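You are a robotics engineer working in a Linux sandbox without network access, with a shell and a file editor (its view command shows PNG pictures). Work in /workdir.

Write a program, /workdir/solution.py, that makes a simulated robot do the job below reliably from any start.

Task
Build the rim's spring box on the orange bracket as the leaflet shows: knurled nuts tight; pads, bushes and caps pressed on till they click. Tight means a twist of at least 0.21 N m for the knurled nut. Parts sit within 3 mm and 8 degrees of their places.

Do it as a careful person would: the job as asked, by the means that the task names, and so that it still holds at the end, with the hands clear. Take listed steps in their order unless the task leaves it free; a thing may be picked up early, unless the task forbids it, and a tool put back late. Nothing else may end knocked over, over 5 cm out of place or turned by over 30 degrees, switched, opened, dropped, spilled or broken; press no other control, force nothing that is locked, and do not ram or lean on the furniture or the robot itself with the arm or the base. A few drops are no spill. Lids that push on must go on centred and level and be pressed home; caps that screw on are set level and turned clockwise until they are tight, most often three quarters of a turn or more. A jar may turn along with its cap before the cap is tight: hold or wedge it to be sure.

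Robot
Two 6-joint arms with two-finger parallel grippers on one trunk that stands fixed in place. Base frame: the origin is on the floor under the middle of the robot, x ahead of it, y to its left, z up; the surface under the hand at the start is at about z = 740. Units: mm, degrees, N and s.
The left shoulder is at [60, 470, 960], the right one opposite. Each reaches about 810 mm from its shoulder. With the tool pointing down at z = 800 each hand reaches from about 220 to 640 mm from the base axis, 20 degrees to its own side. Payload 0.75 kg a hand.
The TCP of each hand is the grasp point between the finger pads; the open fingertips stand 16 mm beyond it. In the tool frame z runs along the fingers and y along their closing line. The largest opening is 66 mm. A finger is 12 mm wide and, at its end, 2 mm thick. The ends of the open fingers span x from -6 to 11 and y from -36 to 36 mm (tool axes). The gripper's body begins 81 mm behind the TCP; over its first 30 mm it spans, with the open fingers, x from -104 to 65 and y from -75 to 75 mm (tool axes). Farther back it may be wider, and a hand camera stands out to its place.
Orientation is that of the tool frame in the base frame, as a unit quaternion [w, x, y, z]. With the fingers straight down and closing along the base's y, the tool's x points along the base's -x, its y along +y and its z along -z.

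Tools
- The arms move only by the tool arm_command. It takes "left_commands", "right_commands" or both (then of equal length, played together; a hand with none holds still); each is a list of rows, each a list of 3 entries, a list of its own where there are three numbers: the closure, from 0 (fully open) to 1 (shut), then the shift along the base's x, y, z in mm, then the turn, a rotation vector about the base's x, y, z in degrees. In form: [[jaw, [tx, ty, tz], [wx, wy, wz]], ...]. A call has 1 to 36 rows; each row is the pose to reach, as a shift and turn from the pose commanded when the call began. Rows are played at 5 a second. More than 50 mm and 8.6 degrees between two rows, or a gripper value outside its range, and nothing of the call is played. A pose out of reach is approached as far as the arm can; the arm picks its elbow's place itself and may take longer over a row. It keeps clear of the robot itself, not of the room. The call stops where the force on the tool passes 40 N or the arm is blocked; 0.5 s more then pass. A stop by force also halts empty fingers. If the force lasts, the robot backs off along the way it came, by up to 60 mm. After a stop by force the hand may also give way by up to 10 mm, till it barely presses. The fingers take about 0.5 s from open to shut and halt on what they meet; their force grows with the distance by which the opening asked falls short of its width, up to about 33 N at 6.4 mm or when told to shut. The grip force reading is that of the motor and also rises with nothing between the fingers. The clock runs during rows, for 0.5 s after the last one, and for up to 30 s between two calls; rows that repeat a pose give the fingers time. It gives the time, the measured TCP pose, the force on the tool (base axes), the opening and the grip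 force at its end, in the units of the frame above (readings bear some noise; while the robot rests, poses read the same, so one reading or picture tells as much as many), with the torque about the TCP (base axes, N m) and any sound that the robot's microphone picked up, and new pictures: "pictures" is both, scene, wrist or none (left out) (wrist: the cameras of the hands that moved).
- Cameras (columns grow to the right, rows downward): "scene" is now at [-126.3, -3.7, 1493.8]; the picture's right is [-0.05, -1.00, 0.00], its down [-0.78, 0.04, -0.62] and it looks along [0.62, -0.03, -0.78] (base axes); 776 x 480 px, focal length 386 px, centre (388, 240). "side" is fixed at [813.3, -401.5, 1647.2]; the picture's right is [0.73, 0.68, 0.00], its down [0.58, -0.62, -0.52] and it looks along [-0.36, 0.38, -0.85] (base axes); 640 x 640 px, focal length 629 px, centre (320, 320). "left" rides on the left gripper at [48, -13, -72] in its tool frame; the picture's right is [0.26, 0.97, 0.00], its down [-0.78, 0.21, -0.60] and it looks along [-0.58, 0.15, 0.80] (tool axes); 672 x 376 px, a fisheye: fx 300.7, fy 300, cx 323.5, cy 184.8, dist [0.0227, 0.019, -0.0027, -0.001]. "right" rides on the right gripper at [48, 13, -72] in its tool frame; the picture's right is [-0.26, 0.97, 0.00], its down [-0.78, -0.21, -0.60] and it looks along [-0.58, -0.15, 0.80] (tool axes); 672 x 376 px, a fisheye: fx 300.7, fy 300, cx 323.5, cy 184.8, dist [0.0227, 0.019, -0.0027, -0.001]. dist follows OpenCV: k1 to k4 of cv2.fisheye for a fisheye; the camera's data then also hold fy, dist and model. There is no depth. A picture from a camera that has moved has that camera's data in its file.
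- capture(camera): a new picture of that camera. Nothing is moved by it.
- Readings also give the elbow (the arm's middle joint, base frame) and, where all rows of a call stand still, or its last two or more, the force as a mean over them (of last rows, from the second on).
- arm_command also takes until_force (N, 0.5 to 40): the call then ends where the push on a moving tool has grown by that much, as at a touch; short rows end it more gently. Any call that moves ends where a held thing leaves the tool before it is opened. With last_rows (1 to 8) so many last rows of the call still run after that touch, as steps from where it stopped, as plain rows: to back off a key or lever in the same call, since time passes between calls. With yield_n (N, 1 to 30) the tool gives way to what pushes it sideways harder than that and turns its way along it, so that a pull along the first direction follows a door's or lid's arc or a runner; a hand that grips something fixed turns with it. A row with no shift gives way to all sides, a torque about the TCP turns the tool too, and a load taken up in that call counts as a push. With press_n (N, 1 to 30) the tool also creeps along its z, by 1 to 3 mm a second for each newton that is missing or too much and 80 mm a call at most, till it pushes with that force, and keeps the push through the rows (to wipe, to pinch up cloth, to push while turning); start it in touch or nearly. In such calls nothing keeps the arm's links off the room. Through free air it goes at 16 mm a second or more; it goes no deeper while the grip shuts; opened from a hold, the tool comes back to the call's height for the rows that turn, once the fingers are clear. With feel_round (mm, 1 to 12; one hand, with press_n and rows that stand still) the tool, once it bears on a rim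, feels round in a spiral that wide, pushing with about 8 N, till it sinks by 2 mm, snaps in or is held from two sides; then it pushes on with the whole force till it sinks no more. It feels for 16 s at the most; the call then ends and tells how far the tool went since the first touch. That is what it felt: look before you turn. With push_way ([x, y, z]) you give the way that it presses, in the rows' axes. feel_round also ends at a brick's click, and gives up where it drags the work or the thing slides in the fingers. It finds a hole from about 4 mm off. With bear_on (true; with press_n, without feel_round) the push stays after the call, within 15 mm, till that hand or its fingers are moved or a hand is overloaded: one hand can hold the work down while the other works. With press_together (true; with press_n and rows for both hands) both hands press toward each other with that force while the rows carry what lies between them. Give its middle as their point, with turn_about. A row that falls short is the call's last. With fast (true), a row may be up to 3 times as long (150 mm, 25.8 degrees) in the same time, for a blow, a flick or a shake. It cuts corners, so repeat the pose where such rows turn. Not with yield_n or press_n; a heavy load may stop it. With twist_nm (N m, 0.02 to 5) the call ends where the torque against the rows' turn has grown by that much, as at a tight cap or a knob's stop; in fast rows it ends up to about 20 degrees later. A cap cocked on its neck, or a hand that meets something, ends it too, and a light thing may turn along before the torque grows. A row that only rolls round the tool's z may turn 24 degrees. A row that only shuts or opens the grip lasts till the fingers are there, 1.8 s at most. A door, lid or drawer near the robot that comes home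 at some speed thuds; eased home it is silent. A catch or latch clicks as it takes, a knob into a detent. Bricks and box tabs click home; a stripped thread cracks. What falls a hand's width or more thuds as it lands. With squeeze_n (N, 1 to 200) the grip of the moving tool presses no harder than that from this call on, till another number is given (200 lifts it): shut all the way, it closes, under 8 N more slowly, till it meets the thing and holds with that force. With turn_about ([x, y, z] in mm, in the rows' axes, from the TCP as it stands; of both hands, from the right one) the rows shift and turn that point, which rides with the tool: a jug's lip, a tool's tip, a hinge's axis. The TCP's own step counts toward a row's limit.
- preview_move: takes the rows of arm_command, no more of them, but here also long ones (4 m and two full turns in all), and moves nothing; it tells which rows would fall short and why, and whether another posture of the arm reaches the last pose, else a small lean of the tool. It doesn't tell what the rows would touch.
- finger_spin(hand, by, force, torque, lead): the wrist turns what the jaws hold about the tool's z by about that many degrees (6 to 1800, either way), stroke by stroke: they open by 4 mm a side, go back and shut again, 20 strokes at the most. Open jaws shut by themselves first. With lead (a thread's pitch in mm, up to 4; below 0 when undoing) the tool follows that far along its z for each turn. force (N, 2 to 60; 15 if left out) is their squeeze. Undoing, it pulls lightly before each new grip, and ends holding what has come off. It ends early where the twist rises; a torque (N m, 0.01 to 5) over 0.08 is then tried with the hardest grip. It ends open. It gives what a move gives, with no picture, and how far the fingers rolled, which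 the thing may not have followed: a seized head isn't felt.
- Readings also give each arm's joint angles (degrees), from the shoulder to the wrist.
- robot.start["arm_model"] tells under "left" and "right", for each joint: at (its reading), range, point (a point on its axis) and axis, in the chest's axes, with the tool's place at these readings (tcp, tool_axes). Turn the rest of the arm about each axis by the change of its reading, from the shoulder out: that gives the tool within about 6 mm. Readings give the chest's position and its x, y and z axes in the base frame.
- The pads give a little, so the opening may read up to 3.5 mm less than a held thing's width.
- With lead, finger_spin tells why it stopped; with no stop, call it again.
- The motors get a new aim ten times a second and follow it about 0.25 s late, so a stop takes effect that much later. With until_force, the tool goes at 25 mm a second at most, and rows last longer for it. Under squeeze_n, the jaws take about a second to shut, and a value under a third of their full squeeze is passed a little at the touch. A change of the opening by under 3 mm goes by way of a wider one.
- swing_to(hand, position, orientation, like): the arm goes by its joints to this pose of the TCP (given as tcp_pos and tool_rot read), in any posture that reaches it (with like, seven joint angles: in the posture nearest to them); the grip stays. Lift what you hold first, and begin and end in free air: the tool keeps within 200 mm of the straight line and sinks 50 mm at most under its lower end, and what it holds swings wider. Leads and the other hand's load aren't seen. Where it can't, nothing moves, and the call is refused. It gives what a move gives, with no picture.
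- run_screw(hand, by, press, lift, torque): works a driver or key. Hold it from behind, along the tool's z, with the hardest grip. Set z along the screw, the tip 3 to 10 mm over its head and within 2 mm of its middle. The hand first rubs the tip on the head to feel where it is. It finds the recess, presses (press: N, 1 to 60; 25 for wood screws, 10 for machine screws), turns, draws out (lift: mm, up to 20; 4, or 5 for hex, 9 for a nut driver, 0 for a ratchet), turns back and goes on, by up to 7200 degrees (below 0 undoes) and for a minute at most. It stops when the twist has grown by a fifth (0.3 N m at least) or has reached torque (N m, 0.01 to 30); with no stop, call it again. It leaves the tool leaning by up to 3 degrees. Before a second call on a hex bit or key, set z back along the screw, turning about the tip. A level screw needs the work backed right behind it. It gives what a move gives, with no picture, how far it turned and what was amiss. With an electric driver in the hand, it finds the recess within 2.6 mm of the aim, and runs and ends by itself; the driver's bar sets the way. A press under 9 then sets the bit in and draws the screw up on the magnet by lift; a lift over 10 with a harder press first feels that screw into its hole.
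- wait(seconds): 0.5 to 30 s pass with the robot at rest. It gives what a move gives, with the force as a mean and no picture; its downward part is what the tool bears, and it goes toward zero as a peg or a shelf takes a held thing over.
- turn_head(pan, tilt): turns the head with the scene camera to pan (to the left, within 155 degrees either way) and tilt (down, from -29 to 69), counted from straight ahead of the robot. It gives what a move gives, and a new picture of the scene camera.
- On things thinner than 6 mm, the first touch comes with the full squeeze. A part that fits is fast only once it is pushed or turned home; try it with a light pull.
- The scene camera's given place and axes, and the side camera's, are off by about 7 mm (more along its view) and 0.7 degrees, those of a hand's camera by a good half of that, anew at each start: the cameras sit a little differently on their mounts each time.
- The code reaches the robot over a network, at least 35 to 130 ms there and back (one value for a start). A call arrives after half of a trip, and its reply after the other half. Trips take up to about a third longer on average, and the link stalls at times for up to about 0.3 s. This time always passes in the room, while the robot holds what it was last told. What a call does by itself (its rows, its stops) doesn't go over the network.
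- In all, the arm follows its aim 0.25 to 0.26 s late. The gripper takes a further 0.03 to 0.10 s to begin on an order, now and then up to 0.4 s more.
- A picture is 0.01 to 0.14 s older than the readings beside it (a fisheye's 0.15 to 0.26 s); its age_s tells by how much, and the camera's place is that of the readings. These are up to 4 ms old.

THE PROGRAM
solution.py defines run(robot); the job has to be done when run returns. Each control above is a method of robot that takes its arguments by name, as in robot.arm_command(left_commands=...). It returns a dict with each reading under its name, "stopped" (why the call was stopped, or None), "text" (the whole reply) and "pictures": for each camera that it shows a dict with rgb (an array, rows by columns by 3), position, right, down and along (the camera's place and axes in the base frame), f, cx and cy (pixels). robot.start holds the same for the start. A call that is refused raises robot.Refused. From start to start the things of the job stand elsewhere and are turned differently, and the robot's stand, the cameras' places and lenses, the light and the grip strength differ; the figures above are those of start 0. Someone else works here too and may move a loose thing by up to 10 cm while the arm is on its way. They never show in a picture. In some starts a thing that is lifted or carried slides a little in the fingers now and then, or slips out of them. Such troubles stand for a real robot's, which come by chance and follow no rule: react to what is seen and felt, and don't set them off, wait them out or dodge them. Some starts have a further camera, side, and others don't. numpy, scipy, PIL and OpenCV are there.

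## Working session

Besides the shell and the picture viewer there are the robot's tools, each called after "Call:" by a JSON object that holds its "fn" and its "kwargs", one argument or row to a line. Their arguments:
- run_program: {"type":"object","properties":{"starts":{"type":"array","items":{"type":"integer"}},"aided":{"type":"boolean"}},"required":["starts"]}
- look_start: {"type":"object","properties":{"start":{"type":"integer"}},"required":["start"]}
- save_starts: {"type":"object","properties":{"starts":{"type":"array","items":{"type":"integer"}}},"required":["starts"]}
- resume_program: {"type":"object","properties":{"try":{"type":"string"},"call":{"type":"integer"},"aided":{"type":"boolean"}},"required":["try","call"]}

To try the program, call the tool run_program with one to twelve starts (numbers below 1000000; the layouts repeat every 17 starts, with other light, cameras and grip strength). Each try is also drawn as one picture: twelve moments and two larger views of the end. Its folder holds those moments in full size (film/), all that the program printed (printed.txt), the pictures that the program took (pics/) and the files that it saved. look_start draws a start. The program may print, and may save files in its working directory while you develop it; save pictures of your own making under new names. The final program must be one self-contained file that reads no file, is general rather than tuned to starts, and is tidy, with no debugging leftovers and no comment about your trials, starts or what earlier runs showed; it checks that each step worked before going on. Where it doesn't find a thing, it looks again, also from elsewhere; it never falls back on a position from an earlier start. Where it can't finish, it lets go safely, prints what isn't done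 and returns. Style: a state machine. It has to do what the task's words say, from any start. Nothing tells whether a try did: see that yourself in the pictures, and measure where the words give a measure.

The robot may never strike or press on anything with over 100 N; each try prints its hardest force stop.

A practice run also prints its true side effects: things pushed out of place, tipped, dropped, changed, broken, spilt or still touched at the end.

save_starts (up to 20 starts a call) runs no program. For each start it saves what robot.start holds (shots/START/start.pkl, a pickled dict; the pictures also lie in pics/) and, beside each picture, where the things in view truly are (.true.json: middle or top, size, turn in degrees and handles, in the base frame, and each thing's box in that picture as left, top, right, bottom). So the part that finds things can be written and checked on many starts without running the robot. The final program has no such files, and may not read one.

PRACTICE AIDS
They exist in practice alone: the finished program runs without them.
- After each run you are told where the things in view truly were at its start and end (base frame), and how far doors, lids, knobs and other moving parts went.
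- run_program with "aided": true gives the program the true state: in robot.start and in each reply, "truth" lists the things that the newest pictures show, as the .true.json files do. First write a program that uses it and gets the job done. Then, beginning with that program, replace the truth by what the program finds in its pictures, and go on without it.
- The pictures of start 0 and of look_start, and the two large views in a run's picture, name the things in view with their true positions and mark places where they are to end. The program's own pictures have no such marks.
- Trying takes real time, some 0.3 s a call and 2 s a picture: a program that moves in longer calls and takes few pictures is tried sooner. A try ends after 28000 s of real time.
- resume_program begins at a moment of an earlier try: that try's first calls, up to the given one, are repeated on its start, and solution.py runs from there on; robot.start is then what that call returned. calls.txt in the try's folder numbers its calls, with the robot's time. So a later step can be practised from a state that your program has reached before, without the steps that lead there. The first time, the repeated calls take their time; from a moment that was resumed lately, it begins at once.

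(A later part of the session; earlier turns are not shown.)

```bash
cd /workdir; cat src/d_arm.py
```

```text
from c_kit import *  #dev

# ----------------------------------------------------------------------------
# Arms
# ----------------------------------------------------------------------------

FULL_STRETCH = 596.0
EASY_STRETCH = 585.0
CARRY_Z = TABLE_Z + STUD_TOP + 28
PARKING = {'left': (350.0, 350.0, 1000.0), 'right': (400.0, -350.0, 1000.0)}
# For each joint: by how many degrees its command must lead before it moves, by how many it
# may go in a row, and how soft it is beside the others.
DEAD_BAND = np.array([0.08, 0.95, 0.5, 0.2, 0.25, 0.1])
STRIDE = np.array([5.0, 5.0, 7.0, 9.0, 9.0, 9.0])
SOFTNESS = np.array([1.0, 1.0, 1.0, 3.0, 3.0, 3.0])
SHOULDER = np.array([0.0, 1.0, 0.0, 0.0, 0.0, 0.0])
WRIST = np.array([0.0, 0.0, 0.0, 1.0, 1.0, 1.0])
ROLL = np.array([0.0, 0.0, 0.0, 0.0, 0.0, 1.0])


class Trouble(Exception):
    """A step did not work out."""


class Link:
    """The robot, its latest readings and whether it has heard a click."""

    def __init__(self, robot):
        self.robot = robot
        self.latest = robot.start
        self.clicked = False
        LINK[0] = self; self.calls = 0  #dev

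    def call(self, control, **arguments):
        self.calls += 1  #dev
        try:
            reply = getattr(self.robot, control)(**arguments)
        except self.robot.Refused as refusal:
            raise Trouble(f'{control} was refused: {refusal}') from None
        if reply.get('truth'): TRUTH[0] = reply['truth']  #dev
        if 'time' in reply:
            self.latest = reply
        if said(reply).strip() and control != 'capture': log('SAID', said(reply))  #dev
        self.clicked |= bool(re.search('snap|click', str(reply.get('heard'))))
        return reply


class Chain:
    """An arm's six joints, from the model that the robot gives."""

    def __init__(self, model, chest):
        self.used = np.linalg.norm(model['axis'], axis=1) > 0.5
        self.zero = np.array(model['at'])[self.used]
        self.points = np.array(model['point'])[self.used] + chest
        self.axes = unit(model['axis'])[self.used]
        axes = Rotation.from_matrix(np.transpose(model['tool_axes']))
        self.tool = frame(np.add(model['tcp'], chest), axes.as_matrix())

    def forward(self, angles, point=(0, 0, 0)):
        """The tool's pose, and how one of its points shifts and turns for a degree of each joint."""
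        turns = Rotation.from_rotvec(self.axes * (angles - self.zero)[:, None], degrees=True).as_matrix()
        T, pivots, axes = np.eye(4), [], []
        for pivot, axis, R in zip(self.points, self.axes, turns):
            pivots.append(carry(T, pivot))
            axes.append(T[:3, :3] @ axis)
            T = T @ frame(pivot - R @ pivot, R)
        T = T @ self.tool
        return T, np.c_[np.radians(np.cross(axes, carry(T, point) - pivots)), axes].T

    def pose(self, angles):
        return self.forward(angles)[0]

    def solve(self, goal, angles):
        """Joint angles, near those given, that put the tool at goal."""
        for _ in range(30):
            T, slopes = self.forward(angles)
            step = np.linalg.solve(slopes.T @ slopes + 0.01 * np.eye(6), slopes.T @ offset_of(goal, T))
            angles = angles + step * min(1, 15 / max(np.abs(step).max(), 1e-9))
            if np.abs(step).max() < 0.003:
                break
        return np.r_[angles[:5], wrap(angles[5])]


class Arm:
    """One arm, steered joint by joint in the frame of its own readings.

    Each joint's command leads its goal by the joint's dead band, in the way that it is to go,
    and by its sag, which is learnt from the moves through free air.
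    """

    def __init__(self, link, side):
        self.link, self.side = link, side
        self.chain = Chain(link.latest['arm_model'][side], link.latest['chest position'])
        self.command = self.angles
        self.sag = np.zeros(6)
        self.opening = FULL_OPENING
        self.load = None

    def reading(self, name):
        return self.link.latest[f'{self.side}_{name}']

    @property
    def pose(self):
        w, x, y, z = self.reading('tool_rot')
        return frame(self.reading('tcp_pos'), Rotation.from_quat([x, y, z, w]).as_matrix())

    @property
    def angles(self):
        return self.chain.solve(self.pose, np.array(self.reading('joint angles'))[self.chain.used])

    @property
    def gap(self):
        return self.reading('finger_gap')

    @property
    def jaw(self):
        return float(np.clip(1 - self.opening / FULL_OPENING, 0, 1))

    @property
    def parked(self):
        return length(self.pose[:3, 3] - PARKING[self.side]) < 30

    @property
    def holding(self):
        return self.load is not None and self.gap > max(self.load.kind.width - 4, 2)

    def within_reach(self, T, reach=FULL_STRETCH):
        """T, drawn in toward the shoulder if the arm is too short for it."""
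        wrist = T[:3, 3] - HAND_LENGTH * T[:3, 2] - SHOULDERS[self.side]
        excess = length(wrist[:2]) - np.sqrt(max(reach ** 2 - wrist[2] ** 2, 0))
        return shifted(T, -max(excess, 0) * unit(wrist * [1, 1, 0]))

    def over(self, T):
        """An easy pose above T, in which the hand and its load pass over everything on the table."""
        tilt = rotvec(Rotation.align_vectors([-UP], [T[:3, 2]])[0].as_matrix())
        R = rot(*(unit(tilt) * max(length(tilt) - 28, 0))) @ T[:3, :3]
        points = [TIP, *(carry(self.load.pose, corners_of(self.load.kind.solids)) if self.load else [])]
        height = max(T[2, 3], CARRY_Z - (points @ R[2]).min())
        return self.within_reach(frame((*T[:2, 3], height), R), EASY_STRETCH - 5)

    def play(self, commands, **options):
        """Send a row for each set of joint commands, and more where they lie far apart."""
        rows, last = [], self.command
        for command in commands:
            step = offset_of(self.chain.pose(command), self.chain.pose(last))
            count = int(max(length(step[:3]) / 46, length(step[3:]) / 8.2, *np.abs(command - last) / STRIDE)) + 1
            rows += list(np.linspace(last, command, count + 1)[1:])
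            last = command
        while rows:
            count = 36 if np.ptp([row[5] for row in rows]) < 120 else 20
            batch, rows, start = rows[:count], rows[count:], self.chain.pose(self.command)
            steps = [offset_of(self.chain.pose(row), start).tolist() for row in batch]
            sent = {f'{self.side}_commands': [[self.jaw, step[:3], step[3:]] for step in steps]}
            reply = self.link.call('arm_command', **sent, **options)
            log('      play', len(batch), 'cmd', batch[-1], 'q', self.angles, 'sag', self.sag, round(stretch(self.side, self.pose)), self.reading('force'))  #dev
            self.command = batch[-1]
            if reply['stopped']:
                self.command = self.angles
                raise Trouble(f'the {self.side} arm was {reply["stopped"]}')
            if 'out of reach' in reply['text'] and np.abs(self.angles + self.sag - self.command).max() > 2.5:
                self.command = self.angles + self.sag
                raise Trouble(f'the {self.side} arm does not reach')

    def drive(self, path, learn):
        """Lead the joints through a list of angles; learn is the share of the miss put down to sag."""
        start = last = self.angles
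        lead, commands, moved = self.command - start, [], np.zeros(6, bool)
        for angles in path:
            moving = np.abs(angles - last) > 0.004
            lead = np.where(moving, self.sag + DEAD_BAND * np.sign(angles - last), lead)
            commands.append(angles + lead)
            last, moved = angles, moved | moving
        taken_up = self.command + 0.85 * (commands[0] - path[0] + start - self.command)
        self.play([taken_up, taken_up + 0.3 * (commands[0] - taken_up), *commands, commands[-1]])
        self.sag = self.sag + learn * moved * np.clip(last - self.angles, -3, 3)

    def move(self, *stops, pace=36.0, learn=1.0):
        """Go along straight lines through some poses, by at most pace mm a row."""
        last, path = self.pose, [self.angles]
        for stop in stops:
            step = offset_of(stop, last)
            count = int(max(length(step[:3]) / pace, length(step[3:]) / 7)) + 1
            for k in range(count):
                path.append(self.chain.solve(self.within_reach(between(last, stop, (k + 1) / count)), path[-1]))
            last = stop
        self.drive(path[1:], learn)

    def travel(self, goal):
        """Go up, over everything on the table, and come down on a pose."""
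        first, last = self.over(self.pose), self.over(goal)
        halfway = self.chain.pose((self.angles + self.chain.solve(last, self.angles)) / 2)
        self.move(shifted(self.pose, (first - self.pose)[2, 3] / 2 * UP), first,
                  frame((first[:3, 3] + last[:3, 3]) / 2, halfway[:3, :3]),
                  last, shifted(goal, (last - goal)[2, 3] / 2 * UP), goal)

    def rise(self, height=40.0):
        self.move(shifted(self.pose, height * UP), pace=10)

    def park(self):
        if not self.parked:
            self.travel(frame(PARKING[self.side], pointing(0)))

    def trim(self, goal, point, way):
        """Correct the miss of a point of the tool across a way, with the wrist alone.

        The wrist swings back and comes again, since a small step would not break it loose.
        """
        angles = self.angles
        miss = np.r_[carry(goal, point) - carry(self.pose, point), offset_of(goal, self.pose)[3:]]
        weights = block_diag(np.eye(3) - np.outer(way, way), 0.4 * np.eye(3))
        slopes = self.chain.forward(angles, point)[1] * WRIST
        target = angles + np.linalg.lstsq(weights @ slopes, weights @ miss, rcond=None)[0]
        command = target + self.sag + DEAD_BAND * WRIST
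        self.play([command - 1.2 * WRIST, command, command])
        self.sag = self.sag + 0.5 * WRIST * (target - self.angles)

    def settle(self, goal, within, short, point=TIP, way=UP):
        """Bring a point of the tool to its goal, within so many mm across a way and short along it."""
        for attempt in range(9):
            miss = carry(self.pose, point) - carry(goal, point)
            across, along = length(np.cross(miss, way)), abs(miss @ way)
            tilt = length(offset_of(goal, self.pose)[3:])
            log('    settle', miss, round(across, 1), round(miss @ way, 1), 'tilt', round(tilt, 1))  #dev
            ease = 1 + 0.07 * attempt
            if miss @ way > short + 2 and self.reading('force') @ way > 11:
                raise Trouble(f'the {self.side} hand has come down on something')
            if across > 6 or along > short * ease or tilt > 2.2 * ease:
                self.move(*[shifted(goal, 12 * way)] * bool(miss @ way < 10), goal, pace=5, learn=0.7)
            elif across > within * ease:
                self.trim(goal, point, way)
            else:
                return

    def arc(self, point):
        """The way that a point of the tool rises when the shoulder alone moves."""
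        slope = self.chain.forward(self.angles, point)[1][:3] @ SHOULDER
        return unit(slope) * np.sign(slope[2])

    def dip(self, depth, point):
        """Lower a point of the tool by the shoulder alone, the surest way to go a few mm."""
        angles = self.angles
        change = -depth * SHOULDER / (self.chain.forward(angles, point)[1][2] @ SHOULDER)
        rest = angles + self.sag + DEAD_BAND * np.sign(change)
        self.play([rest + change * share for share in (-0.2, 0.33, 0.67, 1, 1)])

    def push(self, way, amount, point=TIP):
        """Push harder along a way, by so many mm of the arm's give; gives the force that way."""
        slopes = way @ self.chain.forward(self.angles, point)[1][:3]
        change = amount * SOFTNESS * slopes / (SOFTNESS * slopes @ slopes)
        self.play([self.command + change * share for share in (0.33, 0.67, 1, 1)])
        return -way @ self.reading('force')

    def feel_round(self, way, force):
        """Push along a way and feel round in a spiral till the load sinks into its seat."""
        rows = {f'{self.side}_commands': [[1.0, [0, 0, 0], [0, 0, 0]]] * 3}
        self.link.call('arm_command', **rows, press_n=force, feel_round=4.5, push_way=way.tolist())
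        self.command = self.angles

    def roll(self, angle, pace=21.0, **options):
        """Turn the last joint alone to an angle, by pace degrees a row; gives why it stopped, if it did."""
        while abs(angle - self.command[5]) > 0.01:
            turn = float(np.clip(angle - self.command[5], -min(160, 30 * pace), min(160, 30 * pace)))
            axis = self.chain.forward(self.command)[1][3:] @ ROLL
            shares = [*np.linspace(0, 1, int(abs(turn) / pace) + 2)[1:], 1]
            rows = [[self.jaw, [0, 0, 0], (axis * turn * share).tolist()] for share in shares]
            stopped = self.link.call('arm_command', **{f'{self.side}_commands': rows}, **options)['stopped']
            log('      roll', round(turn), 'q', self.angles, self.reading('torque'), self.reading('force'), self.gap)  #dev
            self.command = self.angles if stopped else self.command + turn * ROLL
            if stopped:
                return stopped
        return None

    def true_up(self):
        """Learn the true axis of the commanded pose, so that a roll leaves the other joints at rest.

        The wrist's joints show how the tool sways in a half turn through free air.
        """
        self.travel(self.within_reach(frame(self.pose[:3, 3] * [1, 1, 0] + (CARRY_Z + 30) * UP, pointing(0)), 500))
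        back = self.command[5]
        for end in (90, -90, 90):
            self.roll(-end)
            angles, first = self.angles, self.chain.pose(self.command)
            self.roll(end)
            sway, second = (self.angles - angles)[3:5], self.chain.pose(self.command)
            slopes = np.linalg.inv(self.chain.forward(self.command)[1])[3:5, 3:] @ (second - first)[:3, :2]
            tilt = np.linalg.solve(slopes, sway)
            command = self.chain.solve(second @ frame(R=rot(*tilt)), self.command)
            self.sag, self.command = self.sag + command - self.command, command
            log('true up', sway, tilt.round(2).tolist(), self.sag)  #dev
            if length(sway) < 0.4:
                break
        self.roll(back)

    def relax(self):
        """Stay where the arm is, without pushing on anything."""
        self.play(list(np.linspace(self.command, self.angles + self.sag, 4)[1:]))

    def jaws(self, opening, rows=3, **options):
        self.opening = opening
        self.play([self.command] * rows, **options)


class Hand(Arm):
    """An arm with its camera, what it holds, and what it knows of where things are."""

    def __init__(self, link, side):
        super().__init__(link, side)
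        data = link.latest['pictures'][side]
        self.gains = grey_gains(data['rgb'])
        self.told_mount = inv(Picture(data, self.gains).told) @ self.pose
        self.mount = self.told_mount
        self.skew = np.eye(3)
        self.offset = np.zeros(3)
        self.bearings = {}

    def photograph(self):
        return Picture(self.link.call('capture', camera=self.side)['pictures'][self.side], self.gains)

    def fingers_in_view(self):
        return placed(fingers(self.gap), self.mount)

    def in_view(self):
        """The fingers and what they hold, in the camera's frame."""
        held = placed(self.load.kind.solids, self.mount @ self.load.pose) if self.load else []
        return self.fingers_in_view() + held

    def calibrate(self):
        """Find how the camera really sits, from the outline of the open fingers against the table."""
        for roll in (0, 40, -80):
            if roll:
                self.roll(self.command[5] + roll)
            if self.find_fingers(self.photograph()):
                return

    def find_fingers(self, picture):
        shape = fingers(FULL_OPENING)
        moves = [frame((x, y, z)) for x in range(-12, 13, 2) for y in range(-10, 11, 2) for z in range(-14, 15, 2)]
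        guess, _ = best_guess(picture, shape[:2], self.told_mount, moves, placed(shape[2:], self.told_mount))
        fit = Fit(picture, shape[:2], guess, (5, 5, 5, 0.35, 0.35, 0.35), placed(shape[2:], guess),
                  reaches=(8, 6, 4, 3), step=1.0)
        self.mount = fit.pose
        log(self.side, 'mount', untwist(inv(self.told_mount) @ fit.pose), round(fit.share, 2), keep('cal', picture, [(shape, fit.pose)]))  #dev
        return fit.share > 0.75


class Bearing:
    """How one hand's readings relate to a site: where it stands, and how the tool is skewed there."""

    def __init__(self, place, skew):
        self.place, self.skew, self.first = place, skew, None

    @property
    def known(self):
        return self.first is not None

    def local(self, read):
        return inv(self.place) @ frame(read[:3, 3], self.skew @ read[:3, :3])

    def read(self, local):
        T = self.place @ local
        T[..., :3, :3] = self.skew.T @ T[..., :3, :3]
        return T

    def learn(self, read, local):
        """Take in that the tool is at local while it reads as read."""
        whole = local[:3, :3] @ read[:3, :3].T
        turn = heading(self.skew) - heading(whole)
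        trusted = not self.known and abs(wrap(turn - heading(self.place))) < 6
        level = rot(z=heading(self.place) if trusted else turn)
        self.skew = level @ whole
        self.place = frame(read[:3, 3] - level @ local[:3, 3], level)
        self.first = self.first if self.known else self.place
```

```bash
cd /workdir; cat src/b_vision.py src/e_world.py
```

```text
from a_geometry import *  #dev

# ----------------------------------------------------------------------------
# Pictures
# ----------------------------------------------------------------------------

def ramp(value, low, high):
    return np.clip((value - low) / (high - low), 0, 1)


def grey_gains(rgb):
    """Channel gains that make the picture's prevailing grey neutral."""
    pixels = rgb[::3, ::3].reshape(-1, 3).astype(float)
    pixels = pixels[(pixels.mean(1) > 70) & (pixels.max(1) < 245)]
    tint = pixels / pixels.mean(1, keepdims=True)
    middle = np.median(tint, 0)
    for width in (0.15, 0.08):
        middle = np.median(tint[np.abs(tint - middle).max(1) < width], 0)
    return 1 / middle


class Picture:
    """A picture with its lens and the camera's pose as the robot tells it."""

    def __init__(self, data, gains):
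        self.data = data
        self.gains = gains  #dev
        self.rgb = cv2.GaussianBlur(data['rgb'].astype(np.float32), (0, 0), 0.7) * np.float32(gains)
        self.rgb *= np.clip(120 / max(np.percentile(self.rgb[::4, ::4].mean(2), 75), 1), 0.65, 1.4)
        self.height, self.width = self.rgb.shape[:2]
        axes = Rotation.from_matrix(np.c_[data['right'], data['down'], data['along']])
        self.told = frame(data['position'], axes.as_matrix())
        self.fisheye = data.get('model') == 'fisheye'
        self.focal = np.array([data['f'], data.get('fy', data['f'])])
        self.centre = np.array([data['cx'], data['cy']]) - 0.5
        self.maps = {}

    def project(self, points):
        """Pixels of points in the camera's frame."""
        points = np.asarray(points, float)
        if not self.fisheye:
            return points[..., :2] / np.maximum(points[..., 2:], 1e-3) * self.focal + self.centre
        aside = np.maximum(np.linalg.norm(points[..., :2], axis=-1, keepdims=True), 1e-9)
        angle = np.minimum(np.arctan2(aside, points[..., 2:]), 1.5)
        bent = angle * np.polyval(np.r_[self.data['dist'][::-1], 1], angle ** 2)
        return points[..., :2] * (bent / aside) * self.focal + self.centre

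    def shows(self, pixels, margin=3):
        inside = ((pixels > margin) & (pixels < np.array([self.width, self.height]) - 1 - margin)).all(-1)
        if self.fisheye:
            inside &= np.linalg.norm(pixels - self.centre, axis=-1) < 1.08 * self.focal[0]
        return inside

    def likeness(self, paint):
        """How much each pixel looks like a paint, from 0 to 1."""
        if paint not in self.maps:
            r, g, b = np.moveaxis(self.rgb, -1, 0)
            total = r + g + b + 20
            self.maps[paint] = np.float32(PAINTS[paint]((r - g) / total, (g - b) / total, total / 3))
        return self.maps[paint]


# Each paint as a function of warmth (red over green), yellowness (green over blue) and brightness.
PAINTS = {
    'orange': lambda w, y, v: ramp(w, 0.13, 0.25) * ramp(y, 0.0, 0.05),
    'red': lambda w, y, v: ramp(w, 0.18, 0.32) * ramp(y, 0.09, 0.04),
    'blue': lambda w, y, v: ramp(y, -0.05, -0.13),
    'wood': lambda w, y, v: ramp(y, 0.04, 0.10) * ramp(w, 0.22, 0.16) * ramp(w, 0.0, 0.04),
    'brass': lambda w, y, v: ramp(y - w, 0.07, 0.14),
    'olive': lambda w, y, v: ramp(y, 0.05, 0.11) * ramp(w, 0.24, 0.15),
    'steel': lambda w, y, v: ramp(w + y, 0.14, 0.03) * ramp(v, 40, 70) * ramp(y, -0.14, -0.07),
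    'white': lambda w, y, v: ramp(np.abs(w) + np.abs(y), 0.14, 0.05) * (0.7 * ramp(v, 35, 65) + 0.3 * ramp(v, 90, 170)),
    'black': lambda w, y, v: ramp(v, 90, 60) * ramp(np.abs(w) + np.abs(y), 0.22, 0.12),
    'finger': lambda w, y, v: ramp(v, 100, 55),
}
# These take on the colours round them, so their edges count whatever the colour.
SHINY = ('steel', 'brass', 'white')


def sample(image, pixels):
    pixels = np.float32(pixels)
    values = cv2.remap(image, pixels[..., 0], pixels[..., 1], cv2.INTER_LINEAR, borderMode=cv2.BORDER_REPLICATE)
    return values.reshape(pixels.shape[:-1] + image.shape[2:])


# ----------------------------------------------------------------------------
# Fitting a model's edges to a picture
# ----------------------------------------------------------------------------

class Edges:
    """The edge points of a model that a camera should see, with what hides them taken out."""

    def __init__(self, picture, solids, pose, hiders=(), step=2.0):
        eye = inv(pose)[:3, 3]
        rows, paints, holes = [], [], []
        for solid in solids:
            part = solid.outline(carry(inv(solid.pose), eye), step)
            R = solid.pose[:3, :3]
            rows.append(np.c_[carry(solid.pose, part[:, :3]), part[:, 3:6] @ R.T, part[:, 6:9] @ R.T, part[:, 9]])
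            paints += [solid.paint] * len(part)
            holes += [isinstance(solid, Hole) and solid.paint in SHINY] * len(part)
        rows, paints = np.vstack(rows), np.array(paints)
        everything = list(solids) + placed(hiders, inv(pose))
        sight = rows[:, :3] - eye
        distance = np.linalg.norm(sight, axis=1)
        across = unit(np.cross(rows[:, 3:6], sight))
        across *= np.sign((across * rows[:, 6:9]).sum(1) + 1e-9)[:, None]
        shown = first_hit(everything, eye, unit(sight))[0] > distance - 1.4
        shown &= picture.shows(picture.project(carry(pose, rows[:, :3])))
        depth, index = first_hit(everything, eye, unit(unit(sight) + 0.008 * across))
        behind = np.where(np.isfinite(depth), np.array([s.paint for s in everything])[index], '')
        shown &= (behind != 'finger') | ~np.isin(paints, ('black', 'finger'))
        self.points, self.tangents, self.across = rows[shown, :3], rows[shown, 3:6], across[shown]
        self.paints, self.holes = paints[shown], np.array(holes)[shown]
        self.bold = (behind != paints)[shown] & (rows[shown, 9] > 0)

    def in_picture(self, picture, pose):
        """Pixel of each point, and the outward normal there."""
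        pixels = picture.project(carry(pose, self.points))
        along = unit(picture.project(carry(pose, self.points + 0.1 * self.tangents)) - pixels)
        normals = np.c_[-along[:, 1], along[:, 0]]
        outward = picture.project(carry(pose, self.points + 0.1 * self.across)) - pixels
        return pixels, normals * np.sign((normals * outward).sum(1) + 1e-12)[:, None]

    def paint_along(self, picture, pixels):
        values = np.zeros(pixels.shape[:-1], np.float32)
        for paint in set(self.paints):
            mine = self.paints == paint
            values[mine] = sample(picture.likeness(paint), pixels[mine])
        return values

    def match(self, picture, pose, reach):
        """Look across each point for the picture's edge: its pixel, the normal and a weight."""
        pixels, normals = self.in_picture(picture, pose)
        offsets = np.arange(-reach - 2, reach + 3)
        line = pixels[:, None] + offsets[:, None] * normals[:, None]
        aside = np.c_[normals[:, 1], -normals[:, 0]][:, None]
        colour = sum(sample(picture.rgb, line + k * aside) for k in (-1, 0, 1)) / 3
        paint = self.paint_along(picture, line)
        slope = np.linalg.norm(colour[:, 2:] - colour[:, :-2], axis=2)
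        before, here, after = slope[:, :-2], slope[:, 1:-1], slope[:, 2:]
        inner, outer = paint[:, :-4], paint[:, 4:]
        vague = np.isin(self.paints, SHINY)[:, None] * (0.15 if reach <= 6 else 0.05)
        fitting = np.where(self.bold[:, None], np.maximum(inner - outer, 0) + 0.12 * inner + vague,
                           (0.4 * np.minimum(inner, outer) + vague) * (reach <= 4 + 2 * self.holes)[:, None])
        score = fitting * here / (here + 25) * ((here >= before) & (here > after) & (here > 5))
        score *= picture.shows(line[:, 2:-2], 1)
        best = np.argmax(score * np.exp(-0.5 * (offsets[2:-2] / reach) ** 2), 1)
        pick = np.arange(len(best)), best
        bend = np.minimum(before[pick] - 2 * here[pick] + after[pick], -1e-3)
        found = offsets[2:-2][best] + np.clip(0.5 * (before[pick] - after[pick]) / bend, -0.5, 0.5)
        return pixels + found[:, None] * normals, normals, score[pick] * (1 + 3 * self.holes)


class Fit:
    """Pose of a model in the camera's frame, refined from a guess on the picture's edges.

    slack is the guess's uncertainty along and about the model's own axes. share tells how
    much of the outline was found again, and cover how much of it has the right paint inside.
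    """

    def __init__(self, picture, solids, guess, slack, hiders=(), reaches=(12, 7, 4, 3), step=2.0, start=None):
        self.pose, self.share, self.cover, self.count = guess if start is None else start, 0.0, 0.0, 0
        slack = np.maximum(np.asarray(slack, float), 1e-3)
        state = untwist(inv(guess) @ self.pose)
        for reach in reaches:
            edges = Edges(picture, solids, self.pose, hiders, step)
            if edges.bold.sum() < 8:
                return
            targets, normals, weights = edges.match(picture, self.pose, reach)

            def misses(v):
                return ((picture.project(carry(guess @ twist(v), edges.points)) - targets) * normals).sum(1)

            for width in (reach, reach / 2, reach / 3, reach / 4):
                miss = misses(state)
                slopes = np.transpose([(misses(state + 0.01 * e) - miss) / 0.01 for e in np.eye(6)])
                trust = 0.5 * weights / (1 + (miss / max(width, 0.7)) ** 2) ** 2
                normal = slopes.T @ (trust[:, None] * slopes) + np.diag(slack ** -2)
                state -= np.linalg.solve(normal, slopes.T @ (trust * miss) + state / slack ** 2)
            self.pose = guess @ twist(state)
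        agreed = (np.abs(misses(state)) < 1.5) & (weights > 0.04)
        self.count = int((agreed & edges.bold).sum())
        self.share = self.count / edges.bold.sum()
        pixels, normals = edges.in_picture(picture, self.pose)
        self.cover = float(edges.paint_along(picture, pixels - 3.5 * normals)[edges.bold].mean())


def best_guess(picture, solids, guess, moves, hiders=(), step=4.0, gap=3.0):
    """Of some moves of a model (in its own frame), the one whose outline best parts paint from ground."""
    edges = Edges(picture, solids, guess, hiders, step)
    if edges.bold.sum() < 8:
        return guess, 0.0
    _, normals = edges.in_picture(picture, guess)
    poses = guess @ np.asarray(moves)
    points = np.einsum('mij,nj->nmi', poses[:, :3, :3], edges.points) + poses[:, :3, 3]
    pixels = picture.project(points)
    contrast = sum(edges.paint_along(picture, pixels - k * gap * normals[:, None])
                   - edges.paint_along(picture, pixels + k * gap * normals[:, None]) for k in (1, 2)) / 2
    step = np.linalg.norm(sample(picture.rgb, pixels - gap * normals[:, None])
                          - sample(picture.rgb, pixels + gap * normals[:, None]), axis=-1)
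    contrast += 0.6 * np.isin(edges.paints, SHINY)[:, None] * step / (step + 25)
    scores = (contrast * picture.shows(pixels))[edges.bold].mean(0)
    return poses[np.argmax(scores)], float(scores.max())


def evidence(picture, solids, pose, hiders):
    """By how many mm a model's edges that show in the picture, inner ones too, exceed those that do not."""
    edges = Edges(picture, solids, pose, hiders, 1.0)
    pixels, normals = edges.in_picture(picture, pose)
    colour = sample(picture.rgb, pixels[:, None] + np.arange(-2, 3)[:, None] * normals[:, None])
    slope = np.linalg.norm(colour[:, 2:] - colour[:, :-2], axis=2).max(1)
    return float(((slope - 12) / (slope + 12)).sum())
from d_arm import *  #dev

# ----------------------------------------------------------------------------
# Where things are
# ----------------------------------------------------------------------------

class Part:
    """A small part: the site that it lies on or is fitted to, and its pose there."""

    def __init__(self, name, site, pose):
        self.name, self.kind, self.site, self.pose = name, KINDS[name], site, pose
        self.fitted = self.strayed = False


def top_view(picture, paint, height, cell):
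    """Likeness to a paint on a level grid over the table, and the grid's x and y."""
    xs, ys = np.arange(190, 860, cell), np.arange(-540, 541, cell)
    grid = np.stack(np.meshgrid(xs, ys, [TABLE_Z + height], indexing='ij'), -1)[:, :, 0]
    pixels = picture.project(carry(inv(picture.told), grid))
    return sample(picture.likeness(paint), pixels) * np.float32(picture.shows(pixels)), grid


def find_slab(picture, slab, taken):
    """Best place for a site's base plate in the head's picture, away from the plates already taken."""
    cell, border = 4, 14
    low, high = slab.corners.min(0), slab.corners.max(0)
    view, grid = top_view(picture, slab.paint, high[2], cell)
    for other in taken:
        flat = carry(inv(other.pose), grid) * [1, 1, 0] + UP
        view[other.distance(flat) < 8] = 0
    span = np.arange(-42, 43) * cell
    patch = np.stack(np.meshgrid(span, span, [1.0], indexing='ij'), -1)[:, :, 0]
    best = (-np.inf, None)
    for angle in range(-60, 61, 3):
        local = patch @ rot(z=angle)
        outside = np.maximum(low - local, local - high)[..., :2].max(-1)
        inner, ring = outside < 0, (outside > 2) & (outside < border)
        score = cv2.filter2D(view, -1, np.float32(inner / inner.sum() - ring / ring.sum()),
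                             borderType=cv2.BORDER_CONSTANT)
        peak = np.unravel_index(np.argmax(score), score.shape)
        if score[peak] > best[0]:
            best = (score[peak], frame((*grid[peak][:2], TABLE_Z), rot(z=angle)))
    return best


class World:
    """The sites (bracket, rocker, trays, rack) as the head sees them, and the parts on them."""

    def __init__(self, link):
        self.link = link
        self.gains = grey_gains(link.latest['pictures']['scene']['rgb'])
        self.places = {'table': frame(TABLE_Z * UP)}
        self.parts = [Part(name, kind.tray, slot) for name, kind in KINDS.items() for slot in kind.slots]

    def solids(self, site, without=None):
        solids = list(SITE_SHAPES[site])
        for part in self.parts:
            if part.site == site and part is not without:
                solids += placed(part.kind.solids, part.pose)
        return solids

    def part(self, name):
        """The next part of some name that is to be fitted, or else the last one that was."""
        return min((part for part in self.parts if part.name == name), key=lambda part: part.fitted)

    def seen_from(self, site, other):
        return inv(self.places[site]) @ self.places[other]

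    def on_table(self, site, pose, part):
        """The middle of a part that has some pose at a site, in the table's frame."""
        return carry(self.seen_from('table', site) @ pose, part.kind.height / 2 * UP)

    def scene(self, views, without=None):
        """All known solids, in a frame in which views gives each site's pose."""
        solids = [solid for site, view in views.items() for solid in placed(self.solids(site, without), view)]
        return solids + placed(ROOM, views['table'] @ inv(self.places['table']))

    def around(self, site, without=None):
        """All known solids in one site's frame."""
        return self.scene({other: self.seen_from(site, other) for other in self.places}, without)

    def head_picture(self, pan, tilt):
        self.link.call('turn_head', pan=pan, tilt=tilt)
        return Picture(self.link.call('capture', camera='scene')['pictures']['scene'], self.gains)

    def survey(self, picture):
        """Find the sites in a picture of the head's; gives those that are missing."""
        taken, missing = [], []
        for site in SITE_SHAPES:
            shape = self.solids(site)
            if not shape or site == 'table':
                continue
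            score, place = find_slab(picture, shape[0], taken)
            if score < 0.3:
                missing.append(site)
                continue
            fit = Fit(picture, shape, inv(picture.told) @ place, (6, 6, 0, 0, 0, 4),
                      reaches=(4, 3, 2), step=4.0)
            self.places[site] = picture.told @ fit.pose
            taken += placed(shape[:1], self.places[site])
            log('survey', site, self.places[site][:2, 3], round(heading(self.places[site]), 1), round(score, 2), round(fit.share, 2))  #dev
        keep('survey', picture, [(self.solids(s), inv(picture.told) @ p) for s, p in self.places.items() if self.solids(s)])  #dev
        return missing

    def bearing(self, hand, site):
        if site not in hand.bearings:
            hand.bearings[site] = Bearing(shifted(self.places[site], hand.offset), hand.skew)
        return hand.bearings[site]

    def expect(self, hand, site):
        """A site's pose in the frame of a hand's camera, by the readings."""
        return hand.mount @ inv(self.bearing(hand, site).local(hand.pose))

    def sight(self, hand, site, picture, doubt=3.0):
        """Fit a site to a hand's picture and learn from it; gives the site's pose in the camera's frame.

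        doubt is how far (mm) the site may be from where the hand expects it.
        """
        bearing, read = self.bearing(hand, site), hand.pose
        solids = self.solids(site)
        hiders = hand.in_view()
        expected = self.expect(hand, site)
        if site == 'table':
            return expected
        for doubt in sorted({doubt, max(doubt, 8.0), max(doubt, 30.0)}):
            steps = np.linspace(-doubt, doubt, 2 * int(np.ceil(doubt / 2.5)) + 1)
            turns = (0,) if doubt < 10 else (-9, -6, -3, 0, 3, 6, 9)
            moves = [frame((x, y, 0), rot(z=a)) for a in turns for x in steps for y in steps]
            start = expected if doubt < 5 else best_guess(picture, solids, expected, moves, hiders, step=6.0)[0]
            fit = Fit(picture, solids, expected, doubt * np.array([0.5, 0.5, 0.3, 0.1, 0.1, 0.2]), hiders,
                      reaches=(8, 5, 3, 3) if doubt < 10 else (16, 12, 8, 5, 3, 3), start=start)
            if fit.share > (0.65 if doubt < 5 else 0.5) and fit.count > min(5 * doubt, 50):
                break
        else:
            log('sight failed', site, fit.share, fit.count, keep('lost ' + site, picture, [(solids, fit.pose, hiders)], expected=expected))  #dev
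            return None
        log('  sight', site, untwist(inv(expected) @ fit.pose), 'share', round(fit.share, 2), fit.count, keep(site, picture, [(solids, fit.pose, hiders)], read=read, mount=hand.mount, gap=hand.gap))  #dev
        fresh = not bearing.known
        bearing.learn(read, inv(fit.pose) @ hand.mount)
        hand.skew = bearing.skew
        hand.offset = np.where([fresh, fresh, True], (bearing.place - self.places[site])[:3, 3], hand.offset)
        hand.bearings.pop('table', None)
        return fit.pose

    def floors(self, site):
        """Points all over the faces on which a part can come to rest at a site."""
        faces = [((200, -520), (720, 520, 0))] * (site == 'table')
        faces += [(low, high) for low, high in map(bounds_of, self.solids(site)) if (high - low)[:2].prod() > 8000]
        return [np.stack(np.meshgrid(np.arange(low[0], high[0], 5), np.arange(low[1], high[1], 5), high[2]), -1).reshape(-1, 3)
                for low, high in faces]

    def leads(self, picture, views, scene, kind):
        """Where a picture shows a patch that may be a part of some kind: (score, site, point), best first.

        views holds each site's pose in the camera's frame, and scene all the solids known to be there.
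        """
        inner = 0.65 * min(kind.radius, max(kind.height / 2, 0.7 * kind.radius), 6 if kind.height > 100 else 20)
        outer = min(np.hypot(kind.radius, kind.height / 2), 2 * kind.radius) + 3
        ring = np.array([rot(z=turn)[:2, 0] for turn in range(0, 360, 30)])
        found = []
        for site, view in views.items():
            for feet in self.floors(site):
                middle = carry(view, feet + min(kind.radius, kind.height / 2) * UP)
                shown = picture.shows(picture.project(middle), 8) & (middle[:, 2] > 0)
                feet, middle = feet[shown], middle[shown]
                if len(feet):
                    distance = np.linalg.norm(middle, axis=1)
                    spokes = ring * (picture.focal[0] / distance)[:, None, None]
                    inside, outside = (picture.project(middle)[:, None] + radius * spokes for radius in (inner, outer))
                    contrast = np.linalg.norm(sample(picture.rgb, inside) - sample(picture.rgb, outside), axis=2)
                    score = np.percentile(contrast / (contrast + 25), 30, axis=1) * sample(picture.likeness(kind.paint), inside).mean(1)
                    best = np.flatnonzero(score > 0.15)
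                    free = first_hit(scene, np.zeros(3), unit(middle[best]))[0] > distance[best]
                    free &= clearance(scene, middle[best, None]) > min(kind.height / 2 - 0.5, 4)
                    found += [(score[k], site, feet[k], middle[k]) for k in best[free]]
        leads = []
        for lead in sorted(found, key=lambda lead: -lead[0]):
            if len(leads) < 4 and all(length(lead[3] - other[3]) > 25 for other in leads):
                leads.append(lead)
        return [lead[:3] for lead in leads]


def grid(*halves, steps=(1.5, 1.5, 1.5, 3.0, 3.0, 3.0)):
    """Moves that cover so much to each side along and about x, y and z."""
    spans = [np.linspace(-half, half, 2 * int(np.ceil(half / step)) + 1) for half, step in zip(halves, steps)]
    return [twist(v) for v in np.stack(np.meshgrid(*spans), -1).reshape(-1, 6)]


def find_part(picture, solids, pivot, guess, hiders, doubt, slack):
    """Fit a part's solids to a picture; gives its pose in the camera's frame, and the fit.

    pivot is a frame on the part; doubt (how far to search) and slack go by its axes.
    """
    solids = placed(solids, inv(pivot))
    step = 1.0 if len(solids) < 5 else 2.0
    start, _ = best_guess(picture, solids, guess @ pivot, grid(*doubt), hiders, step=1.5 * step, gap=2.5)
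    fit = Fit(picture, solids, guess @ pivot, slack, hiders, reaches=(6, 4, 3, 3), step=step, start=start)
    log('  part', untwist(inv(guess @ pivot) @ fit.pose), 'share', round(fit.share, 2), 'cover', round(fit.cover, 2), fit.count, keep('part', picture, [(solids, fit.pose, hiders)], guess=guess, pivot=pivot))  #dev
    return fit.pose @ inv(pivot), fit


def identify(picture, kind, foot, scene):
    """How a part lies best near a point of a level face (a frame in the camera's); gives a score and its pose."""
    sight_line = np.linspace(0, 1, 30)[:, None] * foot[:3, 3]
    hiders = [solid for solid in scene if clearance([solid], sight_line) < 25 + kind.height / 2]
    long = kind.height > 100
    along = max(kind.height / 2 - kind.radius, 0) + 7.5
    tries = []
    for rest in kind.rests(5 if long else 15):
        lying = abs(rest[2, 2]) < 0.5
        level = frame(R=rot(z=np.degrees(np.arctan2(rest[1, 2], rest[0, 2])) * lying))
        solids = placed(kind.solids, inv(level) @ rest)
        moves = [frame((x, y, 0)) for x in np.linspace(-along, along, 15 if along > 9 else 7) for y in np.linspace(-7.5, 7.5, 7)]
        pose, score = best_guess(picture, solids, foot @ level, moves, hiders, step=2.5, gap=2.0)
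        tries.append((score + (not lying), solids, pose, inv(level) @ rest))
    results = []
    for _, solids, pose, rest in sorted(tries, key=lambda one: -one[0])[:8]:
        fit = Fit(picture, solids, pose, (4, 4, 1.5, 0.3, 0.3, 8), hiders, reaches=(5, 4, 3, 3), step=1.0)
        proof = evidence(picture, solids, fit.pose, hiders) / (2 * np.pi * kind.radius + 2 * kind.height)
        results.append((fit.share * min(fit.cover + 0.4, 1) * min(fit.count / 30, 1) + 0.3 * proof, fit.pose @ rest))
    return max(results, key=lambda result: result[0])
```

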